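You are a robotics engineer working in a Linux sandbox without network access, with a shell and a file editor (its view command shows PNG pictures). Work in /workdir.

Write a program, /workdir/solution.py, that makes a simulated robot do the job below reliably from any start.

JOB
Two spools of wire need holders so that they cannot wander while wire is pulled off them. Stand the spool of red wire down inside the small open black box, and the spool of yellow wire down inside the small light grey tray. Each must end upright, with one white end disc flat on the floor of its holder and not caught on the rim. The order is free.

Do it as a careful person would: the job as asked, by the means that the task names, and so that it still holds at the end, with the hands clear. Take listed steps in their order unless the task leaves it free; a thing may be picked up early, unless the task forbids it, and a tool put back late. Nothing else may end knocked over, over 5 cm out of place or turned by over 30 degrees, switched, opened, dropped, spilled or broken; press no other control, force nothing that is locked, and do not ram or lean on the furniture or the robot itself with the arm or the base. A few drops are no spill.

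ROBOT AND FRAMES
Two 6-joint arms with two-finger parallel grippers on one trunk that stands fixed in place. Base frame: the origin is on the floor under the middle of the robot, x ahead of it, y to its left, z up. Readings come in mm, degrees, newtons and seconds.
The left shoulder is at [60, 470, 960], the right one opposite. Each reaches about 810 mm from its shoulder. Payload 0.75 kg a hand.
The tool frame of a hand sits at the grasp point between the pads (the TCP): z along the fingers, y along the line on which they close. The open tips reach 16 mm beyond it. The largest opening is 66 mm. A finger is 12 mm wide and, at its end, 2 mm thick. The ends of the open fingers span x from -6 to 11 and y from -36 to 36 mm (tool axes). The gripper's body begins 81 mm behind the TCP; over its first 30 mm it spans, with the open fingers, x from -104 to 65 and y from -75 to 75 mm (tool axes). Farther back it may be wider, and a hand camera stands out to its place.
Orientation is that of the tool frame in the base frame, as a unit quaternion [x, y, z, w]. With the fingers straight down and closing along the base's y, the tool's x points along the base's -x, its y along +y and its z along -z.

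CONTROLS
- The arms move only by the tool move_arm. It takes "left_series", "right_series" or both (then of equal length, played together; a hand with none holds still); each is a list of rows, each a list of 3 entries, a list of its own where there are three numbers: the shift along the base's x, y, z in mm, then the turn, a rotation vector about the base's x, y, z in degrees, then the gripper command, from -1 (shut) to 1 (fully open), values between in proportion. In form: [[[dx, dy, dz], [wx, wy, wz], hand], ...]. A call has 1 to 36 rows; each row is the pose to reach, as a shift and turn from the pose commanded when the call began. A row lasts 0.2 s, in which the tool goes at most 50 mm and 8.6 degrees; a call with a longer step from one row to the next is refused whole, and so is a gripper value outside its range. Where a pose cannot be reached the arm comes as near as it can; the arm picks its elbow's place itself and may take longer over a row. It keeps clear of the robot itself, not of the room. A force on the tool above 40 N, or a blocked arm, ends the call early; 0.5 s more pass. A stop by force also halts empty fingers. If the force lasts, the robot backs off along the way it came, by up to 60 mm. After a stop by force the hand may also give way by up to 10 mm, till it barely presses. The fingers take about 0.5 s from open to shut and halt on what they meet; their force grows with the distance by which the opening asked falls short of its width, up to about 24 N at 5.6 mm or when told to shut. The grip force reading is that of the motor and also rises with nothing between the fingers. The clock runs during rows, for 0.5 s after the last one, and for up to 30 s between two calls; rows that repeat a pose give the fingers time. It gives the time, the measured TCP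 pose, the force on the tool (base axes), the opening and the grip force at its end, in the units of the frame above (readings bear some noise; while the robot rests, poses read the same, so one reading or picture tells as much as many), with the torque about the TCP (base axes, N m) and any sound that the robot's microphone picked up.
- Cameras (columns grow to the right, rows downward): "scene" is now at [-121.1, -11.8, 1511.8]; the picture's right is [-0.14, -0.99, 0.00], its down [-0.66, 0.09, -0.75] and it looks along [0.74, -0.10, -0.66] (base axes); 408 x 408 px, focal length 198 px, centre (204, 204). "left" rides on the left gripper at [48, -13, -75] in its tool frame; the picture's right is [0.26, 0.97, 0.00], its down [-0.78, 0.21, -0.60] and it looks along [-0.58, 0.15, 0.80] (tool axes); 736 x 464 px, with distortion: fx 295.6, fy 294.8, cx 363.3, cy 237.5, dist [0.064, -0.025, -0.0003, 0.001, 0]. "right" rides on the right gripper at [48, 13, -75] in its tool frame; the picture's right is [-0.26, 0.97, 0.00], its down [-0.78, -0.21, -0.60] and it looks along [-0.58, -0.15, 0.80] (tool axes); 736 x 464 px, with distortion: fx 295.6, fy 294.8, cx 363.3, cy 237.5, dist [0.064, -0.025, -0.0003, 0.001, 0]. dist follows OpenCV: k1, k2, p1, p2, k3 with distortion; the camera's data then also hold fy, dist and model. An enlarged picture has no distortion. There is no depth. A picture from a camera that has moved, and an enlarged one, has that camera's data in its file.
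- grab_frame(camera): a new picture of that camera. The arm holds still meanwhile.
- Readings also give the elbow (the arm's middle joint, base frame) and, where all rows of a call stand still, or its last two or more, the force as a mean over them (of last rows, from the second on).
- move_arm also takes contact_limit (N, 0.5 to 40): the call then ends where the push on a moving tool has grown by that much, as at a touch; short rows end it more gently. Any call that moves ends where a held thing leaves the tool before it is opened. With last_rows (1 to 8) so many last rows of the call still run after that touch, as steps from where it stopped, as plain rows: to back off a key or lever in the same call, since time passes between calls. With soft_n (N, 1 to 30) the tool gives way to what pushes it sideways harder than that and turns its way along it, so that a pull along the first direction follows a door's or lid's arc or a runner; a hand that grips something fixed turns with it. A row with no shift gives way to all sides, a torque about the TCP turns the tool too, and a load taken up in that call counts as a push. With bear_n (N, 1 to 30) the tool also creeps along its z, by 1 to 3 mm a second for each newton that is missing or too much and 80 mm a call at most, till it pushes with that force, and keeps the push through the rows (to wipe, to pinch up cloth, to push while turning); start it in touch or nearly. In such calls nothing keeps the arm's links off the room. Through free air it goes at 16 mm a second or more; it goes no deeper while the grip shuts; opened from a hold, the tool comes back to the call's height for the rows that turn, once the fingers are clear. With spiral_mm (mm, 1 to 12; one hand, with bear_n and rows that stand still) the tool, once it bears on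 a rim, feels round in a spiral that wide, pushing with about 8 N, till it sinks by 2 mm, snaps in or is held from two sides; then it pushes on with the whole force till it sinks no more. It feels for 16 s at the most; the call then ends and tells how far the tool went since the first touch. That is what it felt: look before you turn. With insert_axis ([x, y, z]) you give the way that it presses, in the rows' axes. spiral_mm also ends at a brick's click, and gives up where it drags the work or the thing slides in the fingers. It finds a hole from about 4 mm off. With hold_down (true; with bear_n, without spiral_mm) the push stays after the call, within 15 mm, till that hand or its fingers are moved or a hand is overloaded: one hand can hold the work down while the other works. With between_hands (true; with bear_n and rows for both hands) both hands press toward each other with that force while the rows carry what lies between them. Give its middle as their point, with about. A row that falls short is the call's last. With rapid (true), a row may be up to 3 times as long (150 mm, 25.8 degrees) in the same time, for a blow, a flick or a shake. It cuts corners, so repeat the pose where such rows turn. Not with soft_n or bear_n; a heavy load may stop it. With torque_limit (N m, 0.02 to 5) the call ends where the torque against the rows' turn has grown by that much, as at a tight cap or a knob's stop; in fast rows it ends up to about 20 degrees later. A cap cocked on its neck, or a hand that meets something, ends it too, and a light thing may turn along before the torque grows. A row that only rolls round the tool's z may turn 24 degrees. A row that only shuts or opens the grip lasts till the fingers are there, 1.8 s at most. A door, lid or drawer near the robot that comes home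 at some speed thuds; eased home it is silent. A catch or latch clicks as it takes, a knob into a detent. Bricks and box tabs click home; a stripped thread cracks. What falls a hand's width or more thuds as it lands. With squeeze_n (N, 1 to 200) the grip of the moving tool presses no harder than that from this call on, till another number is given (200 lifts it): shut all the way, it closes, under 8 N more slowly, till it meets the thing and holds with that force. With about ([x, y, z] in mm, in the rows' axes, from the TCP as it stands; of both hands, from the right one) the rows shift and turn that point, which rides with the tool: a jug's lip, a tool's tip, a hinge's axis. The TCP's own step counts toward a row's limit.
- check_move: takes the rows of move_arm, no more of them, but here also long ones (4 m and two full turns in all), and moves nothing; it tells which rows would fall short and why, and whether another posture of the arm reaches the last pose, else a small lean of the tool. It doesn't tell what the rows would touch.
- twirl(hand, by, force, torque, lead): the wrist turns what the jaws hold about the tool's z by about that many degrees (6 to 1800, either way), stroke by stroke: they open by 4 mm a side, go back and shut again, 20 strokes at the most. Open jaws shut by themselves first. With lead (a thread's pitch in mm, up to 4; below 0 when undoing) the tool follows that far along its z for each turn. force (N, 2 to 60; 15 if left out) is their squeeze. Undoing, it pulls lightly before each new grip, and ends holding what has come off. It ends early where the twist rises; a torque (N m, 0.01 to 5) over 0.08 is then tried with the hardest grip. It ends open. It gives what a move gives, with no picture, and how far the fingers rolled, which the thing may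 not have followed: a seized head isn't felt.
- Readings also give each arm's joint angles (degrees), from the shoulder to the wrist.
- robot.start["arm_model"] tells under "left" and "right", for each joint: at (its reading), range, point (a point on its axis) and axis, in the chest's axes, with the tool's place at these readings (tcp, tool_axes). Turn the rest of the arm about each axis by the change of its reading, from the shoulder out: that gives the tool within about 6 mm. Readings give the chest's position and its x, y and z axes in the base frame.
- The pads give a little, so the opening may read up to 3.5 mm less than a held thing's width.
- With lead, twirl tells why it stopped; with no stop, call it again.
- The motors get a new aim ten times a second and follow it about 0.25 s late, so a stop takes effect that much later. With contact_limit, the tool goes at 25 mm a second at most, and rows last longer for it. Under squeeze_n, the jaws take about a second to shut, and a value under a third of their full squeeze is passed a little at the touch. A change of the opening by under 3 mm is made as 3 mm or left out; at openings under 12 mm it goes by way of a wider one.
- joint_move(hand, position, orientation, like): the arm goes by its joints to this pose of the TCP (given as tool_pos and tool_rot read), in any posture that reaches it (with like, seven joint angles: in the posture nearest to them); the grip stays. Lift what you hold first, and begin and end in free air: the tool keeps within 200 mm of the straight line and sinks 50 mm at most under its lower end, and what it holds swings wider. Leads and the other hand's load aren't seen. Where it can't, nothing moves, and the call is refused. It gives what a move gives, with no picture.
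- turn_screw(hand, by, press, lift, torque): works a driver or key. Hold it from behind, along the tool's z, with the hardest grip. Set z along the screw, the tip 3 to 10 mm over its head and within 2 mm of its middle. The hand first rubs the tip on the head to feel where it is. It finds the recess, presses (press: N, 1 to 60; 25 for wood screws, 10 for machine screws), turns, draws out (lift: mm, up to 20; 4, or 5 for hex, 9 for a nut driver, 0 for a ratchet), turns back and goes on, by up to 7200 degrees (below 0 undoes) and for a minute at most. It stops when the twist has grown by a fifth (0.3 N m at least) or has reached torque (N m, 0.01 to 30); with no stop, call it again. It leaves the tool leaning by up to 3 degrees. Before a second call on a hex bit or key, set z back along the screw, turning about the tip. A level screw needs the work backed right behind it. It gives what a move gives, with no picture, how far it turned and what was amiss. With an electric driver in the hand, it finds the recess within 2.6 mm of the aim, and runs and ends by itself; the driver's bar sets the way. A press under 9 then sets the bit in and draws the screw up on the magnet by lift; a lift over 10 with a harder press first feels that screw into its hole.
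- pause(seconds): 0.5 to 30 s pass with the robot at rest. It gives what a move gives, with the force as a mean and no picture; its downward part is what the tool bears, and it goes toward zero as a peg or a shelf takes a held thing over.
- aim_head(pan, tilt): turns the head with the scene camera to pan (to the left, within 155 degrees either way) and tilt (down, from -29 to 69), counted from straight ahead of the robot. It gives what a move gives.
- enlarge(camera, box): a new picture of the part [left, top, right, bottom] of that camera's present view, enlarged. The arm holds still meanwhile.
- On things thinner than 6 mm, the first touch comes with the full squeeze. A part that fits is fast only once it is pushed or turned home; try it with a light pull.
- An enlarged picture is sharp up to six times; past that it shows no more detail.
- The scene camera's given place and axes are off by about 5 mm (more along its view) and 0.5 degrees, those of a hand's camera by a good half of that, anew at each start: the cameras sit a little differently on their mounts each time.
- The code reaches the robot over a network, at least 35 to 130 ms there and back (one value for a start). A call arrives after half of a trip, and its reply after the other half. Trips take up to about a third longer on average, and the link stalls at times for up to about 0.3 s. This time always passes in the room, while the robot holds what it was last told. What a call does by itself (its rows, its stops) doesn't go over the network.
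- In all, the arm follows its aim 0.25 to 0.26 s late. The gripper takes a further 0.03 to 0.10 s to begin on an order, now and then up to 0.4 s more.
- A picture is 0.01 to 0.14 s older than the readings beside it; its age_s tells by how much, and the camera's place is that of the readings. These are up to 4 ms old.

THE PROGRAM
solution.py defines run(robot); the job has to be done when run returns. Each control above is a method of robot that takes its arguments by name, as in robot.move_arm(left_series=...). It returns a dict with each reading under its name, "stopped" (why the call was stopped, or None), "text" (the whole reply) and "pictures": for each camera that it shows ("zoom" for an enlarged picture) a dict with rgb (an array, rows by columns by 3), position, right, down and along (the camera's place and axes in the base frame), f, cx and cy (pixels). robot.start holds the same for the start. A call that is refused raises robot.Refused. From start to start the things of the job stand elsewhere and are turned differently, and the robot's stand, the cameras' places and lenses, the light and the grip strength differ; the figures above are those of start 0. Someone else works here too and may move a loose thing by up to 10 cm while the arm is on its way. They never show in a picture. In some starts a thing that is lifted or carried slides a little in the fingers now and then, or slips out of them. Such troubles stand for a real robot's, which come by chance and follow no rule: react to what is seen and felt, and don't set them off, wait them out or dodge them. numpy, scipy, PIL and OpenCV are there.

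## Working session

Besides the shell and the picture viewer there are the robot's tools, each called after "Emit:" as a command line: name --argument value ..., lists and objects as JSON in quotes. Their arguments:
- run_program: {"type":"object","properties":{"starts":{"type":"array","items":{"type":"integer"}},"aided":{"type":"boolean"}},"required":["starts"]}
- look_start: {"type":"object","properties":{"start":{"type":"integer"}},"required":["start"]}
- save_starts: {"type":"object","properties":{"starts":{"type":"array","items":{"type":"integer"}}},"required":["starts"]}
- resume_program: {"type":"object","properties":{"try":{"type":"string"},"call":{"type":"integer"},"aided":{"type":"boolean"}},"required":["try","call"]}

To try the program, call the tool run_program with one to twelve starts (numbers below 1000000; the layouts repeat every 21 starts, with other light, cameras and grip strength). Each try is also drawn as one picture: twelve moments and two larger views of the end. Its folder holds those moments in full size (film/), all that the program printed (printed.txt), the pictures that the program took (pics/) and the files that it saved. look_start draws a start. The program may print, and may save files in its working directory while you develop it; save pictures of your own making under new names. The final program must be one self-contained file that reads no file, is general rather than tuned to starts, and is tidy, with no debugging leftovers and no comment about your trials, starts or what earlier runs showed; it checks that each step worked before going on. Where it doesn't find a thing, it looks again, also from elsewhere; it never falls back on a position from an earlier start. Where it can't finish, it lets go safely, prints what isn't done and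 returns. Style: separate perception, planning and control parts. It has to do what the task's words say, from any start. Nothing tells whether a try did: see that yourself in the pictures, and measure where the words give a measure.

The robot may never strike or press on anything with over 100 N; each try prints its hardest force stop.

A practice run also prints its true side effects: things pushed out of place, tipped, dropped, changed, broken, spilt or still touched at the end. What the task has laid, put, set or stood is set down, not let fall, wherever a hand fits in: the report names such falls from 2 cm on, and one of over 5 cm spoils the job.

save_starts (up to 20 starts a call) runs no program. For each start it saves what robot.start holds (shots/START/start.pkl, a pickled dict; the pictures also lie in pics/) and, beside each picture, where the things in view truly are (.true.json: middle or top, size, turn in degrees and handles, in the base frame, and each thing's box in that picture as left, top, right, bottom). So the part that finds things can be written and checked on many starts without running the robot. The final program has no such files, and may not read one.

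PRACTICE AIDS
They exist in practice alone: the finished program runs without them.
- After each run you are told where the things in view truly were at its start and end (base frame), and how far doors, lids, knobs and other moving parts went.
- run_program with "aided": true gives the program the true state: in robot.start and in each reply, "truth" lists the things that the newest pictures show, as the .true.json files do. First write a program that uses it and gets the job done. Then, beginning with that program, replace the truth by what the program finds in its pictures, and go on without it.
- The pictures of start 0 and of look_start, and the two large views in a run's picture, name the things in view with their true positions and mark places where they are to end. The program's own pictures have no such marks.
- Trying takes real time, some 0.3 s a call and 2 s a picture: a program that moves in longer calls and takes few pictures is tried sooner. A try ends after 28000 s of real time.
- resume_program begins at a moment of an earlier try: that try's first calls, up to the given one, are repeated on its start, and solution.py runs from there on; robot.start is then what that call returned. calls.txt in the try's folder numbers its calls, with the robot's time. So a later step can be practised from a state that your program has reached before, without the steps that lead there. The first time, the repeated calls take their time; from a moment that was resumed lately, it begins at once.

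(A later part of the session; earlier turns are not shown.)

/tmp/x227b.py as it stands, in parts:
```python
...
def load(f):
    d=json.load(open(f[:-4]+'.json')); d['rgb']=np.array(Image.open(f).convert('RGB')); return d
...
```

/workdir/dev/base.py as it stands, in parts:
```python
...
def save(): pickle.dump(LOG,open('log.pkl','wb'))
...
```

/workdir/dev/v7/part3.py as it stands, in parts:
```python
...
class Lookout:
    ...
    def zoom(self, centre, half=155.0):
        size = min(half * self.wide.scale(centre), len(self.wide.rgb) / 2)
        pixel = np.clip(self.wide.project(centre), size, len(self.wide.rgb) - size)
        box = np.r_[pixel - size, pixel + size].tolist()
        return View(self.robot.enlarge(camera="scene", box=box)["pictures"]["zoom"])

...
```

Emit:
run_program --starts '[630,631,632,633,634,635,636,637,638,639,640]'

```text
start 630: the program ran to its end; ended at 98 s after 60 calls; force stops 0; side effects: none; picture: runs/030_start630/film.png
truly, at the start (base frame, mm): red wire spool middle [426.0, 179.0, 779.0], turned 85.0 degrees; antistatic box top [568.0, 145.0, 762.0], turned -142.0 degrees; yellow wire spool middle [510.0, 23.0, 779.0], turned 119.0 degrees; offcut tray top [528.0, -206.0, 762.0], turned -178.0 degrees; offcut tray middle [528.0, -206.0, 770.0], turned -178.0 degrees; antistatic box middle [568.0, 145.0, 775.0], turned -142.0 degrees; antistatic brush middle [670.0, -115.0, 773.0], turned -15.0 degrees; antistatic box lid middle [660.0, -230.0, 764.0], turned -90.0 degrees; index card middle [625.0, 285.0, 760.0], turned -90.0 degrees; flux remover spray trigger middle [794.0, -96.0, 940.0], turned to -0.0 degrees (shut 0.0, open 20.0); green wire spool middle [715.0, 20.0, 779.0], turned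 -90.0 degrees; ink pad middle [740.0, 185.0, 768.0], turned -90.0 degrees; flux remover spray middle [805.0, -125.0, 872.0], turned -70.0 degrees; rubber stamp middle [740.0, 300.0, 799.0], turned -90.0 degrees; sponge middle [785.0, -235.0, 776.0]
truly, at the end (base frame, mm): red wire spool middle [567.0, 146.0, 781.0], turned 94.0 degrees; antistatic box top [568.0, 145.0, 762.0], turned -142.0 degrees; yellow wire spool middle [532.0, -205.0, 781.0], turned 105.0 degrees; offcut tray top [528.0, -206.0, 762.0], turned -178.0 degrees; offcut tray middle [528.0, -206.0, 770.0], turned -178.0 degrees
truly, parts that move: flux remover spray trigger turns from 0 (shut) to 20 (open) degrees: -0 at the start, -0 to -0 on the way, -0 at the end
red spool in the black box: done
yellow spool in the grey tray: done

start 631: the program ran to its end; ended at 148 s after 88 calls; force stops 0; side effects: none; picture: runs/030_start631/film.png
truly, at the start (base frame, mm): red wire spool middle [348.0, 184.0, 779.0], turned -88.0 degrees; antistatic box top [510.0, 219.0, 762.0], turned 27.0 degrees; yellow wire spool middle [323.0, -40.0, 779.0], turned 57.0 degrees; offcut tray top [487.0, -85.0, 762.0], turned 76.0 degrees; offcut tray middle [487.0, -85.0, 770.0], turned 76.0 degrees; antistatic box middle [510.0, 219.0, 775.0], turned 27.0 degrees; index card middle [575.0, 335.0, 760.0], turned -90.0 degrees; cable offcut middle [443.0, 480.0, 762.0], turned -90.0 degrees; cable offcut middle [473.0, 480.0, 762.0], turned -90.0 degrees; cable offcut middle [503.0, 480.0, 762.0], turned -90.0 degrees; antistatic brush middle [620.0, -65.0, 773.0], turned -15.0 degrees; antistatic box lid middle [610.0, -180.0, 764.0], turned -90.0 degrees; rubber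 stamp middle [690.0, 350.0, 799.0], turned -90.0 degrees; ink pad middle [690.0, 235.0, 768.0], turned -90.0 degrees; flux remover spray trigger middle [745.0, -46.0, 940.0], turned to -0.0 degrees (shut 0.0, open 20.0); green wire spool middle [665.0, 70.0, 779.0], turned -90.0 degrees
truly, at the end (base frame, mm): red wire spool middle [510.0, 219.0, 781.0], turned -39.0 degrees; antistatic box top [510.0, 219.0, 762.0], turned 27.0 degrees; yellow wire spool middle [486.0, -85.0, 781.0], turned 7.0 degrees; offcut tray top [487.0, -85.0, 762.0], turned 76.0 degrees; antistatic box middle [510.0, 219.0, 775.0], turned 27.0 degrees; index card middle [575.0, 335.0, 760.0], turned -90.0 degrees; offcut tray middle [487.0, -85.0, 770.0], turned 76.0 degrees
truly, parts that move: flux remover spray trigger turns from 0 (shut) to 20 (open) degrees: -0 at the start, -0 to -0 on the way, -0 at the end
red spool: the spool is not to be seen where it was
yellow spool: stopped in row 6 (right hand): the held thing left the tool; the commanded pose is now the measured one
red spool in the black box: done
yellow spool in the grey tray: done

start 632: the program ran to its end; ended at 96 s after 61 calls; force stops 0; side effects: none; picture: runs/030_start632/film.png
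truly, at the start (base frame, mm): red wire spool middle [355.0, 170.0, 779.0], turned -48.0 degrees; antistatic box top [464.0, 87.0, 762.0], turned 70.0 degrees; yellow wire spool middle [271.0, -58.0, 779.0], turned 13.0 degrees; offcut tray top [454.0, -65.0, 762.0], turned -126.0 degrees; antistatic box middle [464.0, 87.0, 775.0], turned 70.0 degrees; offcut tray middle [454.0, -65.0, 770.0], turned -126.0 degrees; index card middle [525.0, 285.0, 760.0], turned -90.0 degrees; antistatic brush middle [570.0, -115.0, 773.0], turned -15.0 degrees; cable offcut middle [393.0, 430.0, 762.0], turned -90.0 degrees; ink pad middle [640.0, 185.0, 768.0], turned -90.0 degrees; cable offcut middle [423.0, 430.0, 762.0], turned -90.0 degrees; green wire spool middle [615.0, 20.0, 779.0], turned -90.0 degrees; cable offcut middle [453.0, 430.0, 762.0], turned -90.0 degrees; antistatic box lid middle [560.0, -230.0, 764.0], turned -90.0 degrees; flux remover spray trigger middle [694.0, -96.0, 940.0], turned to -0.0 degrees (shut 0.0, open 20.0); rubber stamp middle [640.0, 300.0, 799.0], turned -90.0 degrees
truly, at the end (base frame, mm): red wire spool middle [464.0, 86.0, 781.0], turned -48.0 degrees; antistatic box top [464.0, 87.0, 762.0], turned 70.0 degrees; yellow wire spool middle [455.0, -66.0, 781.0], turned -4.0 degrees; offcut tray top [454.0, -65.0, 762.0], turned -126.0 degrees; index card middle [525.0, 285.0, 760.0], turned -90.0 degrees; antistatic box lid middle [560.0, -230.0, 764.0], turned -90.0 degrees; antistatic box middle [464.0, 87.0, 775.0], turned 70.0 degrees; offcut tray middle [454.0, -65.0, 770.0], turned -126.0 degrees
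truly, parts that move: flux remover spray trigger turns from 0 (shut) to 20 (open) degrees: -0 at the start, -0 to -0 on the way, -0 at the end
red spool in the black box: done
yellow spool in the grey tray: done

start 633: the program ran to its end; ended at 94 s after 59 calls; force stops 0; side effects: none; picture: runs/030_start633/film.png
truly, at the start (base frame, mm): red wire spool middle [351.0, 206.0, 779.0], turned 8.0 degrees; antistatic box top [474.0, 152.0, 762.0], turned -34.0 degrees; yellow wire spool middle [322.0, -32.0, 779.0], turned -76.0 degrees; offcut tray top [417.0, -138.0, 762.0], turned 16.0 degrees; antistatic box middle [474.0, 152.0, 775.0], turned -34.0 degrees; offcut tray middle [417.0, -138.0, 770.0], turned 16.0 degrees; index card middle [525.0, 335.0, 760.0], turned -90.0 degrees; green wire spool middle [615.0, 70.0, 779.0], turned -90.0 degrees; ink pad middle [640.0, 235.0, 768.0], turned -90.0 degrees; antistatic brush middle [570.0, -65.0, 773.0], turned -15.0 degrees; antistatic box lid middle [560.0, -180.0, 764.0], turned -90.0 degrees; cable offcut middle [393.0, 480.0, 762.0], turned -90.0 degrees; cable offcut middle [423.0, 480.0, 762.0], turned -90.0 degrees; flux remover spray trigger middle [695.0, -46.0, 940.0], turned to -0.0 degrees (shut 0.0, open 20.0); cable offcut middle [453.0, 480.0, 762.0], turned -90.0 degrees
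truly, at the end (base frame, mm): red wire spool middle [475.0, 152.0, 781.0], turned -43.0 degrees; antistatic box top [474.0, 152.0, 762.0], turned -34.0 degrees; yellow wire spool middle [417.0, -137.0, 781.0], turned -93.0 degrees; offcut tray top [417.0, -138.0, 762.0], turned 16.0 degrees; index card middle [525.0, 335.0, 760.0], turned -90.0 degrees; offcut tray middle [417.0, -138.0, 770.0], turned 16.0 degrees; antistatic box middle [474.0, 152.0, 775.0], turned -34.0 degrees; antistatic box lid middle [560.0, -180.0, 764.0], turned -90.0 degrees; rubber stamp middle [640.0, 350.0, 799.0], turned -90.0 degrees
truly, parts that move: flux remover spray trigger turns from 0 (shut) to 20 (open) degrees: -0 at the start, -0 to -0 on the way, -0 at the end
red spool in the black box: done
yellow spool in the grey tray: done

start 634: the program ran to its end; ended at 353 s after 220 calls; force stops 0; side effects: none; picture: runs/030_start634/film.png
truly, at the start (base frame, mm): red wire spool middle [358.0, 163.0, 779.0], turned -74.0 degrees; antistatic box top [364.0, 45.0, 762.0], turned 23.0 degrees; yellow wire spool middle [314.0, -173.0, 779.0], turned -38.0 degrees; offcut tray top [444.0, -82.0, 762.0], turned 1.0 degrees; antistatic box middle [364.0, 45.0, 775.0], turned 23.0 degrees; offcut tray middle [444.0, -82.0, 770.0], turned 1.0 degrees; antistatic box lid middle [560.0, -230.0, 764.0], turned -90.0 degrees; antistatic brush middle [570.0, -115.0, 773.0], turned -15.0 degrees; flux remover spray trigger middle [694.0, -96.0, 940.0], turned to -0.0 degrees (shut 0.0, open 20.0); index card middle [525.0, 285.0, 760.0], turned -90.0 degrees; green wire spool middle [615.0, 20.0, 779.0], turned -90.0 degrees; flux remover spray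 middle [705.0, -125.0, 872.0], turned -70.0 degrees; ink pad middle [640.0, 185.0, 768.0], turned -90.0 degrees; sponge middle [685.0, -235.0, 776.0]; cable offcut middle [393.0, 430.0, 762.0], turned -90.0 degrees; cable offcut middle [423.0, 430.0, 762.0], turned -90.0 degrees
truly, at the end (base frame, mm): red wire spool middle [364.0, 45.0, 781.0], turned -69.0 degrees; antistatic box top [364.0, 45.0, 762.0], turned 23.0 degrees; yellow wire spool middle [448.0, -81.0, 781.0], turned 8.0 degrees; offcut tray top [448.0, -82.0, 762.0], turned 2.0 degrees; cable offcut middle [393.0, 430.0, 762.0], turned -90.0 degrees; cable offcut middle [423.0, 430.0, 762.0], turned -90.0 degrees; cable offcut middle [453.0, 430.0, 762.0], turned -90.0 degrees; index card middle [525.0, 285.0, 760.0], turned -90.0 degrees; antistatic box lid middle [560.0, -230.0, 764.0], turned -90.0 degrees; antistatic box middle [364.0, 45.0, 775.0], turned 23.0 degrees; offcut tray middle [448.0, -82.0, 770.0], turned 2.0 degrees
truly, parts that move: flux remover spray trigger turns from 0 (shut) to 20 (open) degrees: -0 at the start, -0 to -0 on the way, -0 at the end
yellow spool: stopped in row 13 (right hand): the held thing left the tool; the commanded pose is now the measured one
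yellow spool: stopped in row 5 (right hand): the held thing left the tool; the commanded pose is now the measured one
red spool in the black box: done
yellow spool in the grey tray: done

start 635: the program ran to its end; ended at 118 s after 71 calls; force stops 0; side effects: none; picture: runs/030_start635/film.png
truly, at the start (base frame, mm): red wire spool middle [351.0, 152.0, 779.0], turned -90.0 degrees; antistatic box top [529.0, 136.0, 762.0], turned 167.0 degrees; yellow wire spool middle [307.0, -149.0, 779.0], turned 137.0 degrees; offcut tray top [490.0, -142.0, 762.0], turned -176.0 degrees; offcut tray middle [490.0, -142.0, 770.0], turned -176.0 degrees; antistatic box middle [529.0, 136.0, 775.0], turned 167.0 degrees; antistatic box lid middle [610.0, -230.0, 764.0], turned -90.0 degrees; antistatic brush middle [620.0, -115.0, 773.0], turned -15.0 degrees; flux remover spray trigger middle [744.0, -96.0, 940.0], turned to -0.0 degrees (shut 0.0, open 20.0); index card middle [575.0, 285.0, 760.0], turned -90.0 degrees; flux remover spray middle [755.0, -125.0, 872.0], turned -70.0 degrees; green wire spool middle [665.0, 20.0, 779.0], turned -90.0 degrees; cable offcut middle [443.0, 430.0, 762.0], turned -90.0 degrees; sponge middle [735.0, -235.0, 776.0]; ink pad middle [690.0, 185.0, 768.0], turned -90.0 degrees
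truly, at the end (base frame, mm): red wire spool middle [529.0, 135.0, 781.0], turned -91.0 degrees; antistatic box top [529.0, 136.0, 762.0], turned 167.0 degrees; yellow wire spool middle [492.0, -142.0, 781.0], turned 119.0 degrees; offcut tray top [490.0, -142.0, 762.0], turned -176.0 degrees; offcut tray middle [490.0, -142.0, 770.0], turned -176.0 degrees; index card middle [575.0, 285.0, 760.0], turned -90.0 degrees; antistatic box middle [529.0, 136.0, 775.0], turned 167.0 degrees
truly, parts that move: flux remover spray trigger turns from 0 (shut) to 20 (open) degrees: -0 at the start, -0 to -0 on the way, -0 at the end
red spool: the spool is not to be seen where it was
red spool in the black box: done
yellow spool in the grey tray: done

start 636: the program ran to its end; ended at 124 s after 77 calls; force stops 0; side effects: none; picture: runs/030_start636/film.png
truly, at the start (base frame, mm): red wire spool middle [334.0, 41.0, 779.0], turned 4.0 degrees; antistatic box top [429.0, 115.0, 762.0], turned 68.0 degrees; yellow wire spool middle [252.0, -48.0, 779.0], turned 149.0 degrees; offcut tray top [376.0, -198.0, 762.0], turned 75.0 degrees; offcut tray middle [376.0, -198.0, 770.0], turned 75.0 degrees; antistatic box middle [429.0, 115.0, 775.0], turned 68.0 degrees; antistatic brush middle [570.0, -115.0, 773.0], turned -15.0 degrees; antistatic box lid middle [560.0, -230.0, 764.0], turned -90.0 degrees; flux remover spray trigger middle [694.0, -96.0, 940.0], turned to -0.0 degrees (shut 0.0, open 20.0); index card middle [525.0, 285.0, 760.0], turned -90.0 degrees; green wire spool middle [615.0, 20.0, 779.0], turned -90.0 degrees; ink pad middle [640.0, 185.0, 768.0], turned -90.0 degrees; flux remover spray middle [705.0, -125.0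, 872.0], turned -70.0 degrees; cable offcut middle [393.0, 430.0, 762.0], turned -90.0 degrees; cable offcut middle [423.0, 430.0, 762.0], turned -90.0 degrees; rubber stamp middle [640.0, 300.0, 799.0], turned -90.0 degrees
truly, at the end (base frame, mm): red wire spool middle [429.0, 115.0, 781.0], turned 38.0 degrees; antistatic box top [429.0, 115.0, 762.0], turned 68.0 degrees; yellow wire spool middle [375.0, -198.0, 781.0], turned 117.0 degrees; offcut tray top [376.0, -198.0, 762.0], turned 75.0 degrees; offcut tray middle [376.0, -198.0, 770.0], turned 75.0 degrees; index card middle [525.0, 285.0, 760.0], turned -90.0 degrees; antistatic box middle [429.0, 115.0, 775.0], turned 68.0 degrees; antistatic box lid middle [560.0, -230.0, 764.0], turned -90.0 degrees
truly, parts that move: flux remover spray trigger turns from 0 (shut) to 20 (open) degrees: -0 at the start, -0 to -0 on the way, -0 at the end
red spool: stopped in row 7 (left hand): the held thing left the tool; the commanded pose is now the measured one
red spool in the black box: done
yellow spool in the grey tray: done

start 637: the program ran to its end; ended at 135 s after 85 calls; force stops 0; side effects: none; picture: runs/030_start637/film.png
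truly, at the start (base frame, mm): red wire spool middle [456.0, 232.0, 779.0], turned 87.0 degrees; antistatic box top [391.0, 114.0, 762.0], turned -156.0 degrees; yellow wire spool middle [333.0, -61.0, 779.0], turned -81.0 degrees; offcut tray top [482.0, -92.0, 762.0], turned 41.0 degrees; offcut tray middle [482.0, -92.0, 770.0], turned 41.0 degrees; index card middle [575.0, 335.0, 760.0], turned -90.0 degrees; antistatic box middle [391.0, 114.0, 775.0], turned -156.0 degrees; cable offcut middle [443.0, 480.0, 762.0], turned -90.0 degrees; cable offcut middle [473.0, 480.0, 762.0], turned -90.0 degrees; cable offcut middle [503.0, 480.0, 762.0], turned -90.0 degrees; ink pad middle [690.0, 235.0, 768.0], turned -90.0 degrees; rubber stamp middle [690.0, 350.0, 799.0], turned -90.0 degrees; antistatic brush middle [620.0, -65.0, 773.0], turned -15.0 degrees; antistatic box lid middle [610.0, -180.0, 764.0], turned -90.0 degrees; green wire spool middle [665.0, 70.0, 779.0], turned -90.0 degrees; flux remover spray trigger middle [745.0, -46.0, 940.0], turned to -0.0 degrees (shut 0.0, open 20.0)
truly, at the end (base frame, mm): red wire spool middle [391.0, 112.0, 781.0], turned 45.0 degrees; antistatic box top [391.0, 114.0, 762.0], turned -156.0 degrees; yellow wire spool middle [483.0, -92.0, 781.0], turned -90.0 degrees; offcut tray top [482.0, -92.0, 762.0], turned 41.0 degrees; antistatic box middle [391.0, 114.0, 775.0], turned -156.0 degrees; index card middle [575.0, 335.0, 760.0], turned -90.0 degrees; offcut tray middle [482.0, -92.0, 770.0], turned 41.0 degrees
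truly, parts that move: flux remover spray trigger turns from 0 (shut) to 20 (open) degrees: -0 at the start, -0 to -0 on the way, -0 at the end
red spool: stopped in row 7 (left hand): the held thing left the tool; the commanded pose is now the measured one
red spool in the black box: done
yellow spool in the grey tray: done

start 638: the program ran to its end; ended at 213 s after 148 calls; force stops 0; side effects: none; picture: runs/030_start638/film.png
truly, at the start (base frame, mm): red wire spool middle [392.0, 75.0, 779.0], turned 107.0 degrees; antistatic box top [543.0, 173.0, 762.0], turned -1.0 degrees; yellow wire spool middle [388.0, -79.0, 779.0], turned -140.0 degrees; offcut tray top [504.0, -32.0, 762.0], turned 79.0 degrees; offcut tray middle [504.0, -32.0, 770.0], turned 79.0 degrees; antistatic box middle [543.0, 173.0, 775.0], turned -1.0 degrees; antistatic box lid middle [610.0, -180.0, 764.0], turned -90.0 degrees; antistatic brush middle [620.0, -65.0, 773.0], turned -15.0 degrees; index card middle [575.0, 335.0, 760.0], turned -90.0 degrees; flux remover spray trigger middle [745.0, -46.0, 940.0], turned to -0.0 degrees (shut 0.0, open 20.0)
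truly, at the end (base frame, mm): red wire spool middle [542.0, 173.0, 781.0], turned 86.0 degrees; antistatic box top [543.0, 173.0, 762.0], turned -1.0 degrees; yellow wire spool middle [510.0, -31.0, 781.0], turned -175.0 degrees; offcut tray top [509.0, -31.0, 762.0], turned 79.0 degrees; index card middle [575.0, 335.0, 760.0], turned -90.0 degrees; antistatic box middle [543.0, 173.0, 775.0], turned -1.0 degrees
truly, parts that move: flux remover spray trigger turns from 0 (shut) to 20 (open) degrees: -0 at the start, -0 to -0 on the way, -0 at the end
yellow spool: stopped in row 9 (right hand): the held thing left the tool; the commanded pose is now the measured one
red spool in the black box: done
yellow spool in the grey tray: done

start 639: the program ran to its end; ended at 96 s after 59 calls; force stops 0; side effects: none; picture: runs/030_start639/film.png
truly, at the start (base frame, mm): red wire spool middle [348.0, 153.0, 779.0], turned -53.0 degrees; antistatic box top [454.0, 93.0, 762.0], turned -174.0 degrees; yellow wire spool middle [412.0, -73.0, 779.0], turned -57.0 degrees; offcut tray top [487.0, -179.0, 762.0], turned 74.0 degrees; offcut tray middle [487.0, -179.0, 770.0], turned 74.0 degrees; antistatic box middle [454.0, 93.0, 775.0], turned -174.0 degrees; antistatic brush middle [620.0, -115.0, 773.0], turned -15.0 degrees; antistatic box lid middle [610.0, -230.0, 764.0], turned -90.0 degrees; index card middle [575.0, 285.0, 760.0], turned -90.0 degrees; cable offcut middle [443.0, 430.0, 762.0], turned -90.0 degrees; flux remover spray trigger middle [745.0, -96.0, 940.0], turned to -0.0 degrees (shut 0.0, open 20.0); green wire spool middle [665.0, 20.0, 779.0], turned -90.0 degrees
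truly, at the end (base frame, mm): red wire spool middle [455.0, 92.0, 781.0], turned -66.0 degrees; antistatic box top [454.0, 93.0, 762.0], turned -174.0 degrees; yellow wire spool middle [488.0, -178.0, 781.0], turned -69.0 degrees; offcut tray top [487.0, -179.0, 762.0], turned 74.0 degrees; offcut tray middle [487.0, -179.0, 770.0], turned 74.0 degrees; index card middle [575.0, 285.0, 760.0], turned -90.0 degrees; antistatic box middle [454.0, 93.0, 775.0], turned -174.0 degrees
truly, parts that move: flux remover spray trigger turns from 0 (shut) to 20 (open) degrees: -0 at the start, -0 to -0 on the way, -0 at the end
red spool in the black box: done
yellow spool in the grey tray: done

start 640: the program ran to its end; ended at 154 s after 93 calls; force stops 0; side effects: none; picture: runs/030_start640/film.png
truly, at the start (base frame, mm): red wire spool middle [281.0, 57.0, 779.0], turned -134.0 degrees; antistatic box top [486.0, 120.0, 762.0], turned 62.0 degrees; yellow wire spool middle [362.0, -111.0, 779.0], turned 100.0 degrees; offcut tray top [459.0, -23.0, 762.0], turned -80.0 degrees; offcut tray middle [459.0, -23.0, 770.0], turned -80.0 degrees; antistatic box middle [486.0, 120.0, 775.0], turned 62.0 degrees; antistatic brush middle [570.0, -65.0, 773.0], turned -15.0 degrees; antistatic box lid middle [560.0, -180.0, 764.0], turned -90.0 degrees; flux remover spray trigger middle [695.0, -46.0, 940.0], turned to -0.0 degrees (shut 0.0, open 20.0); green wire spool middle [615.0, 70.0, 779.0], turned -90.0 degrees; index card middle [525.0, 335.0, 760.0], turned -90.0 degrees; flux remover spray middle [705.0, -75.0, 872.0], turned -70.0 degrees; ink pad middle [640.0, 235.0, 768.0], turned -90.0 degrees; sponge middle [685.0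, -185.0, 776.0]
truly, at the end (base frame, mm): red wire spool middle [487.0, 123.0, 781.0], turned -62.0 degrees; antistatic box top [486.0, 120.0, 762.0], turned 62.0 degrees; yellow wire spool middle [459.0, -23.0, 781.0], turned 125.0 degrees; offcut tray top [459.0, -23.0, 762.0], turned -80.0 degrees; index card middle [525.0, 335.0, 760.0], turned -90.0 degrees; antistatic box middle [486.0, 120.0, 775.0], turned 62.0 degrees; antistatic box lid middle [560.0, -180.0, 764.0], turned -90.0 degrees
truly, parts that move: flux remover spray trigger turns from 0 (shut) to 20 (open) degrees: -0 at the start, -0 to -0 on the way, -0 at the end
red spool: stopped in row 7 (left hand): the held thing left the tool; the commanded pose is now the measured one
yellow spool: the spool is not to be seen where it was
red spool in the black box: done
yellow spool in the grey tray: done
```

Emit:
run_program --starts '[641,642,643,644,645,646,647,648,649,650]'

```text
start 641: the program ran to its end; ended at 121 s after 70 calls; force stops 0; side effects: none; picture: runs/031_start641/film.png
truly, at the start (base frame, mm): red wire spool middle [296.0, -5.0, 779.0], turned 108.0 degrees; antistatic box top [475.0, 36.0, 762.0], turned -45.0 degrees; yellow wire spool middle [366.0, -164.0, 779.0], turned 10.0 degrees; offcut tray top [474.0, -86.0, 762.0], turned -84.0 degrees; offcut tray middle [474.0, -86.0, 770.0], turned -84.0 degrees; antistatic box middle [475.0, 36.0, 775.0], turned -45.0 degrees; antistatic brush middle [570.0, -215.0, 773.0], turned -15.0 degrees; antistatic box lid middle [560.0, -330.0, 764.0], turned -90.0 degrees; index card middle [525.0, 185.0, 760.0], turned -90.0 degrees; flux remover spray trigger middle [694.0, -196.0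, 940.0], turned to -0.0 degrees (shut 0.0, open 20.0); cable offcut middle [393.0, 330.0, 762.0], turned -90.0 degrees; cable offcut middle [423.0, 330.0, 762.0], turned -90.0 degrees; cable offcut middle [453.0, 330.0, 762.0], turned -90.0 degrees; green wire spool middle [615.0, -80.0, 779.0], turned -90.0 degrees; flux remover spray middle [705.0, -225.0, 872.0], turned -70.0 degrees; ink pad middle [640.0, 85.0, 768.0], turned -90.0 degrees
truly, at the end (base frame, mm): red wire spool middle [476.0, 33.0, 781.0], turned 69.0 degrees; antistatic box top [475.0, 36.0, 762.0], turned -45.0 degrees; yellow wire spool middle [474.0, -86.0, 781.0], turned 53.0 degrees; offcut tray top [474.0, -86.0, 762.0], turned -84.0 degrees; antistatic box lid middle [560.0, -330.0, 764.0], turned -90.0 degrees; index card middle [525.0, 185.0, 760.0], turned -90.0 degrees; antistatic brush middle [570.0, -215.0, 773.0], turned -15.0 degrees; offcut tray middle [474.0, -86.0, 770.0], turned -84.0 degrees
truly, parts that move: flux remover spray trigger turns from 0 (shut) to 20 (open) degrees: -0 at the start, -0 to -0 on the way, -0 at the end
red spool: the spool is not to be seen where it was
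red spool in the black box: done
yellow spool in the grey tray: done

start 642: the program ran to its end; ended at 142 s after 87 calls; force stops 0; side effects: none; picture: runs/031_start642/film.png
truly, at the start (base frame, mm): red wire spool middle [337.0, 166.0, 779.0], turned -175.0 degrees; antistatic box top [434.0, 105.0, 762.0], turned -63.0 degrees; yellow wire spool middle [317.0, -66.0, 779.0], turned 119.0 degrees; offcut tray top [379.0, -210.0, 762.0], turned -104.0 degrees; offcut tray middle [379.0, -210.0, 770.0], turned -104.0 degrees; antistatic box middle [434.0, 105.0, 775.0], turned -63.0 degrees; antistatic brush middle [570.0, -115.0, 773.0], turned -15.0 degrees; antistatic box lid middle [560.0, -230.0, 764.0], turned -90.0 degrees; index card middle [525.0, 285.0, 760.0], turned -90.0 degrees; flux remover spray trigger middle [694.0, -96.0, 940.0], turned to -0.0 degrees (shut 0.0, open 20.0); cable offcut middle [393.0, 430.0, 762.0], turned -90.0 degrees; cable offcut middle [423.0, 430.0, 762.0], turned -90.0 degrees; ink pad middle [640.0, 185.0, 768.0], turned -90.0 degrees; green wire spool middle [615.0, 20.0, 779.0], turned -90.0 degrees; flux remover spray middle [705.0, -125.0, 872.0], turned -70.0 degrees; rubber stamp middle [640.0, 300.0, 799.0], turned -90.0 degrees
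truly, at the end (base frame, mm): red wire spool middle [435.0, 104.0, 781.0], turned -86.0 degrees; antistatic box top [434.0, 105.0, 762.0], turned -63.0 degrees; yellow wire spool middle [380.0, -209.0, 781.0], turned 98.0 degrees; offcut tray top [379.0, -210.0, 762.0], turned -104.0 degrees; offcut tray middle [379.0, -210.0, 770.0], turned -104.0 degrees; index card middle [525.0, 285.0, 760.0], turned -90.0 degrees; antistatic box middle [434.0, 105.0, 775.0], turned -63.0 degrees; antistatic box lid middle [560.0, -230.0, 764.0], turned -90.0 degrees
truly, parts that move: flux remover spray trigger turns from 0 (shut) to 20 (open) degrees: -0 at the start, -0 to -0 on the way, -0 at the end
red spool: stopped in row 7 (left hand): the held thing left the tool; the commanded pose is now the measured one
red spool: the spool is not to be seen where it was
red spool in the black box: done
yellow spool in the grey tray: done

start 643: the program ran to its end; ended at 101 s after 61 calls; force stops 0; side effects: none; picture: runs/031_start643/film.png
truly, at the start (base frame, mm): red wire spool middle [415.0, 204.0, 779.0], turned -169.0 degrees; antistatic box top [385.0, 92.0, 762.0], turned -22.0 degrees; yellow wire spool middle [247.0, 19.0, 779.0], turned -160.0 degrees; offcut tray top [377.0, -186.0, 762.0], turned 121.0 degrees; antistatic box middle [385.0, 92.0, 775.0], turned -22.0 degrees; offcut tray middle [377.0, -186.0, 770.0], turned 121.0 degrees; index card middle [525.0, 285.0, 760.0], turned -90.0 degrees; cable offcut middle [393.0, 430.0, 762.0], turned -90.0 degrees; cable offcut middle [423.0, 430.0, 762.0], turned -90.0 degrees; ink pad middle [640.0, 185.0, 768.0], turned -90.0 degrees; antistatic brush middle [570.0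, -115.0, 773.0], turned -15.0 degrees; rubber stamp middle [640.0, 300.0, 799.0], turned -90.0 degrees; antistatic box lid middle [560.0, -230.0, 764.0], turned -90.0 degrees; flux remover spray trigger middle [695.0, -96.0, 940.0], turned to -0.0 degrees (shut 0.0, open 20.0); green wire spool middle [615.0, 20.0, 779.0], turned -90.0 degrees; flux remover spray middle [705.0, -125.0, 872.0], turned -70.0 degrees
truly, at the end (base frame, mm): red wire spool middle [385.0, 91.0, 781.0], turned 143.0 degrees; antistatic box top [385.0, 92.0, 762.0], turned -22.0 degrees; yellow wire spool middle [377.0, -185.0, 781.0], turned 176.0 degrees; offcut tray top [377.0, -186.0, 762.0], turned 121.0 degrees; offcut tray middle [377.0, -186.0, 770.0], turned 121.0 degrees; index card middle [525.0, 285.0, 760.0], turned -90.0 degrees; antistatic box middle [385.0, 92.0, 775.0], turned -22.0 degrees; antistatic box lid middle [560.0, -230.0, 764.0], turned -90.0 degrees
truly, parts that move: flux remover spray trigger turns from 0 (shut) to 20 (open) degrees: -0 at the start, -0 to -0 on the way, -0 at the end
red spool in the black box: done
yellow spool in the grey tray: done

start 644: the program ran to its end; ended at 99 s after 61 calls; force stops 0; side effects: none; picture: runs/031_start644/film.png
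truly, at the start (base frame, mm): red wire spool middle [447.0, 171.0, 779.0], turned -80.0 degrees; antistatic box top [355.0, 82.0, 762.0], turned 82.0 degrees; yellow wire spool middle [315.0, -192.0, 779.0], turned -8.0 degrees; offcut tray top [443.0, -84.0, 762.0], turned 97.0 degrees; offcut tray middle [443.0, -84.0, 770.0], turned 97.0 degrees; antistatic box middle [355.0, 82.0, 775.0], turned 82.0 degrees; antistatic brush middle [570.0, -115.0, 773.0], turned -15.0 degrees; antistatic box lid middle [560.0, -230.0, 764.0], turned -90.0 degrees; flux remover spray trigger middle [695.0, -96.0, 940.0], turned to -0.0 degrees (shut 0.0, open 20.0); flux remover spray middle [705.0, -125.0, 872.0], turned -70.0 degrees; green wire spool middle [615.0, 20.0, 779.0], turned -90.0 degrees; sponge middle [685.0, -235.0, 776.0]; index card middle [525.0, 285.0, 760.0], turned -90.0 degrees; ink pad middle [640.0, 185.0, 768.0], turned -90.0 degrees; green radio module middle [730.0, -60.0, 762.0], turned -87.0 degrees; cable offcut middle [393.0, 430.0, 762.0], turned -90.0 degrees
truly, at the end (base frame, mm): red wire spool middle [354.0, 82.0, 781.0], turned -81.0 degrees; antistatic box top [355.0, 82.0, 762.0], turned 82.0 degrees; yellow wire spool middle [444.0, -84.0, 781.0], turned -7.0 degrees; offcut tray top [443.0, -84.0, 762.0], turned 97.0 degrees; index card middle [525.0, 285.0, 760.0], turned -90.0 degrees; antistatic box middle [355.0, 82.0, 775.0], turned 82.0 degrees; antistatic box lid middle [560.0, -230.0, 764.0], turned -90.0 degrees; offcut tray middle [443.0, -84.0, 770.0], turned 97.0 degrees
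truly, parts that move: flux remover spray trigger turns from 0 (shut) to 20 (open) degrees: -0 at the start, -0 to -0 on the way, -0 at the end
red spool in the black box: done
yellow spool in the grey tray: done

start 645: the program ran to its end; ended at 96 s after 61 calls; force stops 0; side effects: none; picture: runs/031_start645/film.png
truly, at the start (base frame, mm): red wire spool middle [437.0, 170.0, 779.0], turned -170.0 degrees; antistatic box top [457.0, 38.0, 762.0], turned -84.0 degrees; yellow wire spool middle [372.0, -40.0, 779.0], turned -12.0 degrees; offcut tray top [479.0, -140.0, 762.0], turned -15.0 degrees; antistatic box middle [457.0, 38.0, 775.0], turned -84.0 degrees; offcut tray middle [479.0, -140.0, 770.0], turned -15.0 degrees; index card middle [575.0, 335.0, 760.0], turned -90.0 degrees; green wire spool middle [665.0, 70.0, 779.0], turned -90.0 degrees; ink pad middle [690.0, 235.0, 768.0], turned -90.0 degrees; cable offcut middle [443.0, 480.0, 762.0], turned -90.0 degrees; antistatic brush middle [620.0, -65.0, 773.0], turned -15.0 degrees; antistatic box lid middle [610.0, -180.0, 764.0], turned -90.0 degrees; cable offcut middle [473.0, 480.0, 762.0], turned -90.0 degrees; cable offcut middle [503.0, 480.0, 762.0], turned -90.0 degrees; rubber stamp middle [690.0, 350.0, 799.0], turned -90.0 degrees; flux remover spray trigger middle [745.0, -46.0, 940.0], turned to -0.0 degrees (shut 0.0, open 20.0)
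truly, at the end (base frame, mm): red wire spool middle [458.0, 36.0, 781.0], turned -152.0 degrees; antistatic box top [457.0, 38.0, 762.0], turned -84.0 degrees; yellow wire spool middle [479.0, -140.0, 781.0], turned -30.0 degrees; offcut tray top [479.0, -140.0, 762.0], turned -15.0 degrees; offcut tray middle [479.0, -140.0, 770.0], turned -15.0 degrees; index card middle [575.0, 335.0, 760.0], turned -90.0 degrees
truly, parts that move: flux remover spray trigger turns from 0 (shut) to 20 (open) degrees: -0 at the start, -0 to -0 on the way, -0 at the end
red spool in the black box: done
yellow spool in the grey tray: done

start 646: the program ran to its end; ended at 154 s after 95 calls; force stops 0; side effects: none; picture: runs/031_start646/film.png
truly, at the start (base frame, mm): red wire spool middle [312.0, 190.0, 779.0], turned -76.0 degrees; antistatic box top [473.0, 63.0, 762.0], turned -74.0 degrees; yellow wire spool middle [339.0, -134.0, 779.0], turned -53.0 degrees; offcut tray top [456.0, -189.0, 762.0], turned 11.0 degrees; antistatic box middle [473.0, 63.0, 775.0], turned -74.0 degrees; offcut tray middle [456.0, -189.0, 770.0], turned 11.0 degrees; index card middle [525.0, 285.0, 760.0], turned -90.0 degrees; ink pad middle [640.0, 185.0, 768.0], turned -90.0 degrees; antistatic box lid middle [560.0, -230.0, 764.0], turned -90.0 degrees; green wire spool middle [615.0, 20.0, 779.0], turned -90.0 degrees; antistatic brush middle [570.0, -115.0, 773.0], turned -15.0 degrees; cable offcut middle [393.0, 430.0, 762.0], turned -90.0 degrees; cable offcut middle [423.0, 430.0, 762.0], turned -90.0 degrees; flux remover spray trigger middle [694.0, -96.0, 940.0], turned to -0.0 degrees (shut 0.0, open 20.0); rubber stamp middle [640.0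, 300.0, 799.0], turned -90.0 degrees; flux remover spray middle [705.0, -125.0, 872.0], turned -70.0 degrees
truly, at the end (base frame, mm): red wire spool middle [474.0, 62.0, 781.0], turned -20.0 degrees; antistatic box top [473.0, 63.0, 762.0], turned -74.0 degrees; yellow wire spool middle [458.0, -189.0, 781.0], turned -96.0 degrees; offcut tray top [456.0, -189.0, 762.0], turned 11.0 degrees; offcut tray middle [456.0, -189.0, 770.0], turned 11.0 degrees; index card middle [525.0, 285.0, 760.0], turned -90.0 degrees; antistatic box lid middle [560.0, -230.0, 764.0], turned -90.0 degrees
truly, parts that move: flux remover spray trigger turns from 0 (shut) to 20 (open) degrees: -0 at the start, -0 to -0 on the way, -0 at the end
red spool: stopped in row 7 (left hand): the held thing left the tool; the commanded pose is now the measured one
yellow spool: stopped in row 6 (right hand): the held thing left the tool; the commanded pose is now the measured one
red spool in the black box: done
yellow spool in the grey tray: done

start 647: the program ran to its end; ended at 316 s after 167 calls; force stops 0; side effects: none; picture: runs/031_start647/film.png
truly, at the start (base frame, mm): red wire spool middle [247.0, 29.0, 779.0], turned -87.0 degrees; antistatic box top [489.0, 87.0, 762.0], turned -84.0 degrees; yellow wire spool middle [320.0, -79.0, 779.0], turned -154.0 degrees; offcut tray top [426.0, -212.0, 762.0], turned -168.0 degrees; antistatic box middle [489.0, 87.0, 775.0], turned -84.0 degrees; offcut tray middle [426.0, -212.0, 770.0], turned -168.0 degrees; green wire spool middle [615.0, 20.0, 779.0], turned -90.0 degrees; index card middle [525.0, 285.0, 760.0], turned -90.0 degrees; antistatic brush middle [570.0, -115.0, 773.0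], turned -15.0 degrees; antistatic box lid middle [560.0, -230.0, 764.0], turned -90.0 degrees; flux remover spray trigger middle [694.0, -96.0, 940.0], turned to -0.0 degrees (shut 0.0, open 20.0); ink pad middle [640.0, 185.0, 768.0], turned -90.0 degrees; rubber stamp middle [640.0, 300.0, 799.0], turned -90.0 degrees
truly, at the end (base frame, mm): red wire spool middle [488.0, 86.0, 781.0], turned -84.0 degrees; antistatic box top [490.0, 85.0, 762.0], turned -85.0 degrees; yellow wire spool middle [426.0, -212.0, 781.0], turned -156.0 degrees; offcut tray top [426.0, -212.0, 762.0], turned -168.0 degrees; offcut tray middle [426.0, -212.0, 770.0], turned -168.0 degrees; index card middle [525.0, 285.0, 760.0], turned -90.0 degrees; antistatic box lid middle [560.0, -230.0, 764.0], turned -90.0 degrees
truly, parts that move: flux remover spray trigger turns from 0 (shut) to 20 (open) degrees: -0 at the start, -0 to -0 on the way, -0 at the end; write key slides from 0 (shut) to 2 (open) mm: -0 at the start, -0 to -0 on the way, -0 at the end
red spool: stopped in row 6 (left hand): the held thing left the tool; the commanded pose is now the measured one
yellow spool: stopped in row 8 (right hand): the held thing left the tool; the commanded pose is now the measured one
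red spool: the spool is not to be seen where it was
yellow spool: stopped in row 6 (right hand): the held thing left the tool; the commanded pose is now the measured one
red spool: stopped in row 15 (left hand): the held thing left the tool; the commanded pose is now the measured one
red spool in the black box: done
yellow spool in the grey tray: done

start 648: the program ran to its end; ended at 119 s after 70 calls; force stops 0; side effects: none; picture: runs/031_start648/film.png
truly, at the start (base frame, mm): red wire spool middle [323.0, 39.0, 779.0], turned 57.0 degrees; antistatic box top [460.0, 158.0, 762.0], turned -85.0 degrees; yellow wire spool middle [432.0, -79.0, 779.0], turned 91.0 degrees; offcut tray top [346.0, -175.0, 762.0], turned -32.0 degrees; offcut tray middle [346.0, -175.0, 770.0], turned -32.0 degrees; antistatic box middle [460.0, 158.0, 775.0], turned -85.0 degrees; antistatic brush middle [570.0, -115.0, 773.0], turned -15.0 degrees; index card middle [525.0, 285.0, 760.0], turned -90.0 degrees; antistatic box lid middle [560.0, -230.0, 764.0], turned -90.0 degrees; flux remover spray trigger middle [694.0, -96.0, 940.0], turned to -0.0 degrees (shut 0.0, open 20.0); ink pad middle [640.0, 185.0, 768.0], turned -90.0 degrees; green wire spool middle [615.0, 20.0, 779.0], turned -90.0 degrees; cable offcut middle [393.0, 430.0, 762.0], turned -90.0 degrees; cable offcut middle [423.0, 430.0, 762.0], turned -90.0 degrees; cable offcut middle [453.0, 430.0, 762.0], turned -90.0 degrees; flux remover spray middle [705.0, -125.0, 872.0], turned -70.0 degrees
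truly, at the end (base frame, mm): red wire spool middle [459.0, 157.0, 781.0], turned 134.0 degrees; antistatic box top [460.0, 158.0, 762.0], turned -85.0 degrees; yellow wire spool middle [346.0, -175.0, 781.0], turned 91.0 degrees; offcut tray top [346.0, -175.0, 762.0], turned -32.0 degrees; offcut tray middle [346.0, -175.0, 770.0], turned -32.0 degrees; index card middle [525.0, 285.0, 760.0], turned -90.0 degrees; antistatic box middle [460.0, 158.0, 775.0], turned -85.0 degrees; antistatic box lid middle [560.0, -230.0, 764.0], turned -90.0 degrees
truly, parts that move: flux remover spray trigger turns from 0 (shut) to 20 (open) degrees: -0 at the start, -0 to -0 on the way, -0 at the end
red spool: the spool is not to be seen where it was
red spool in the black box: done
yellow spool in the grey tray: done

start 649: the program ran to its end; ended at 114 s after 70 calls; force stops 0; side effects: none; picture: runs/031_start649/film.png
truly, at the start (base frame, mm): red wire spool middle [430.0, 97.0, 779.0], turned -51.0 degrees; antistatic box top [573.0, 151.0, 762.0], turned 161.0 degrees; yellow wire spool middle [375.0, -170.0, 779.0], turned 48.0 degrees; offcut tray top [454.0, -19.0, 762.0], turned 144.0 degrees; offcut tray middle [454.0, -19.0, 770.0], turned 144.0 degrees; antistatic box middle [573.0, 151.0, 775.0], turned 161.0 degrees; antistatic brush middle [670.0, -115.0, 773.0], turned -15.0 degrees; antistatic box lid middle [660.0, -230.0, 764.0], turned -90.0 degrees; index card middle [625.0, 285.0, 760.0], turned -90.0 degrees; flux remover spray trigger middle [795.0, -96.0, 940.0], turned to -0.0 degrees (shut 0.0, open 20.0); green wire spool middle [715.0, 20.0, 779.0], turned -90.0 degrees; ink pad middle [740.0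, 185.0, 768.0], turned -90.0 degrees; flux remover spray middle [805.0, -125.0, 872.0], turned -70.0 degrees; rubber stamp middle [740.0, 300.0, 799.0], turned -90.0 degrees
truly, at the end (base frame, mm): red wire spool middle [575.0, 150.0, 781.0], turned -93.0 degrees; antistatic box top [573.0, 151.0, 762.0], turned 161.0 degrees; yellow wire spool middle [454.0, -17.0, 781.0], turned 54.0 degrees; offcut tray top [454.0, -19.0, 762.0], turned 144.0 degrees
truly, parts that move: flux remover spray trigger turns from 0 (shut) to 20 (open) degrees: -0 at the start, -0 to -0 on the way, -0 at the end
red spool in the black box: done
yellow spool in the grey tray: done

start 650: the program ran to its end; ended at 98 s after 60 calls; force stops 0; side effects: none; picture: runs/031_start650/film.png
truly, at the start (base frame, mm): red wire spool middle [448.0, -38.0, 779.0], turned 87.0 degrees; antistatic box top [517.0, 119.0, 762.0], turned 171.0 degrees; yellow wire spool middle [369.0, -64.0, 779.0], turned -156.0 degrees; offcut tray top [514.0, -173.0, 762.0], turned -77.0 degrees; antistatic box middle [517.0, 119.0, 775.0], turned 171.0 degrees; offcut tray middle [514.0, -173.0, 770.0], turned -77.0 degrees; index card middle [575.0, 235.0, 760.0], turned -90.0 degrees; antistatic brush middle [620.0, -165.0, 773.0], turned -15.0 degrees; antistatic box lid middle [610.0, -280.0, 764.0], turned -90.0 degrees; cable offcut middle [443.0, 380.0, 762.0], turned -90.0 degrees; cable offcut middle [473.0, 380.0, 762.0], turned -90.0 degrees; flux remover spray trigger middle [744.0, -146.0, 940.0], turned to -0.0 degrees (shut 0.0, open 20.0); ink pad middle [690.0, 135.0, 768.0], turned -90.0 degrees; green wire spool middle [665.0, -30.0, 779.0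], turned -90.0 degrees; rubber stamp middle [690.0, 250.0, 799.0], turned -90.0 degrees; flux remover spray middle [755.0, -175.0, 872.0], turned -70.0 degrees
truly, at the end (base frame, mm): red wire spool middle [516.0, 118.0, 781.0], turned 75.0 degrees; antistatic box top [517.0, 119.0, 762.0], turned 171.0 degrees; yellow wire spool middle [514.0, -173.0, 781.0], turned 180.0 degrees; offcut tray top [514.0, -173.0, 762.0], turned -77.0 degrees; offcut tray middle [514.0, -173.0, 770.0], turned -77.0 degrees; index card middle [575.0, 235.0, 760.0], turned -90.0 degrees; antistatic box lid middle [610.0, -280.0, 764.0], turned -90.0 degrees; antistatic box middle [517.0, 119.0, 775.0], turned 171.0 degrees
truly, parts that move: flux remover spray trigger turns from 0 (shut) to 20 (open) degrees: -0 at the start, -0 to -0 on the way, -0 at the end
red spool in the black box: done
yellow spool in the grey tray: done
```

```bash
cd /workdir; python3 - <<'E'
from PIL import Image,ImageDraw
import glob,json,numpy as np
fs=[]
for r in('030_start634','030_start638'):
    for f in sorted(glob.glob(f'runs/{r}/pics/*zoom.png')):
        j=json.load(open(f[:-4]+'.json'))
        if j['f']/((np.array([450,0,760.])-j['position'])@j['along'])<0.6: fs.append(f)
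W=Image.new('RGB',(450*4,300*((len(fs)+3)//4)));dr=ImageDraw.Draw(W)
for i,f in enumerate(fs):
    W.paste(Image.open(f).convert('RGB').crop((90,125,345,295)).resize((450,300),Image.BICUBIC),((i%4)*450,(i//4)*300));dr.text(((i%4)*450+4,(i//4)*300+4),f[14:],fill=(255,255,0))
W.save('/tmp/long.png')
E
```

```text
(no output)
```

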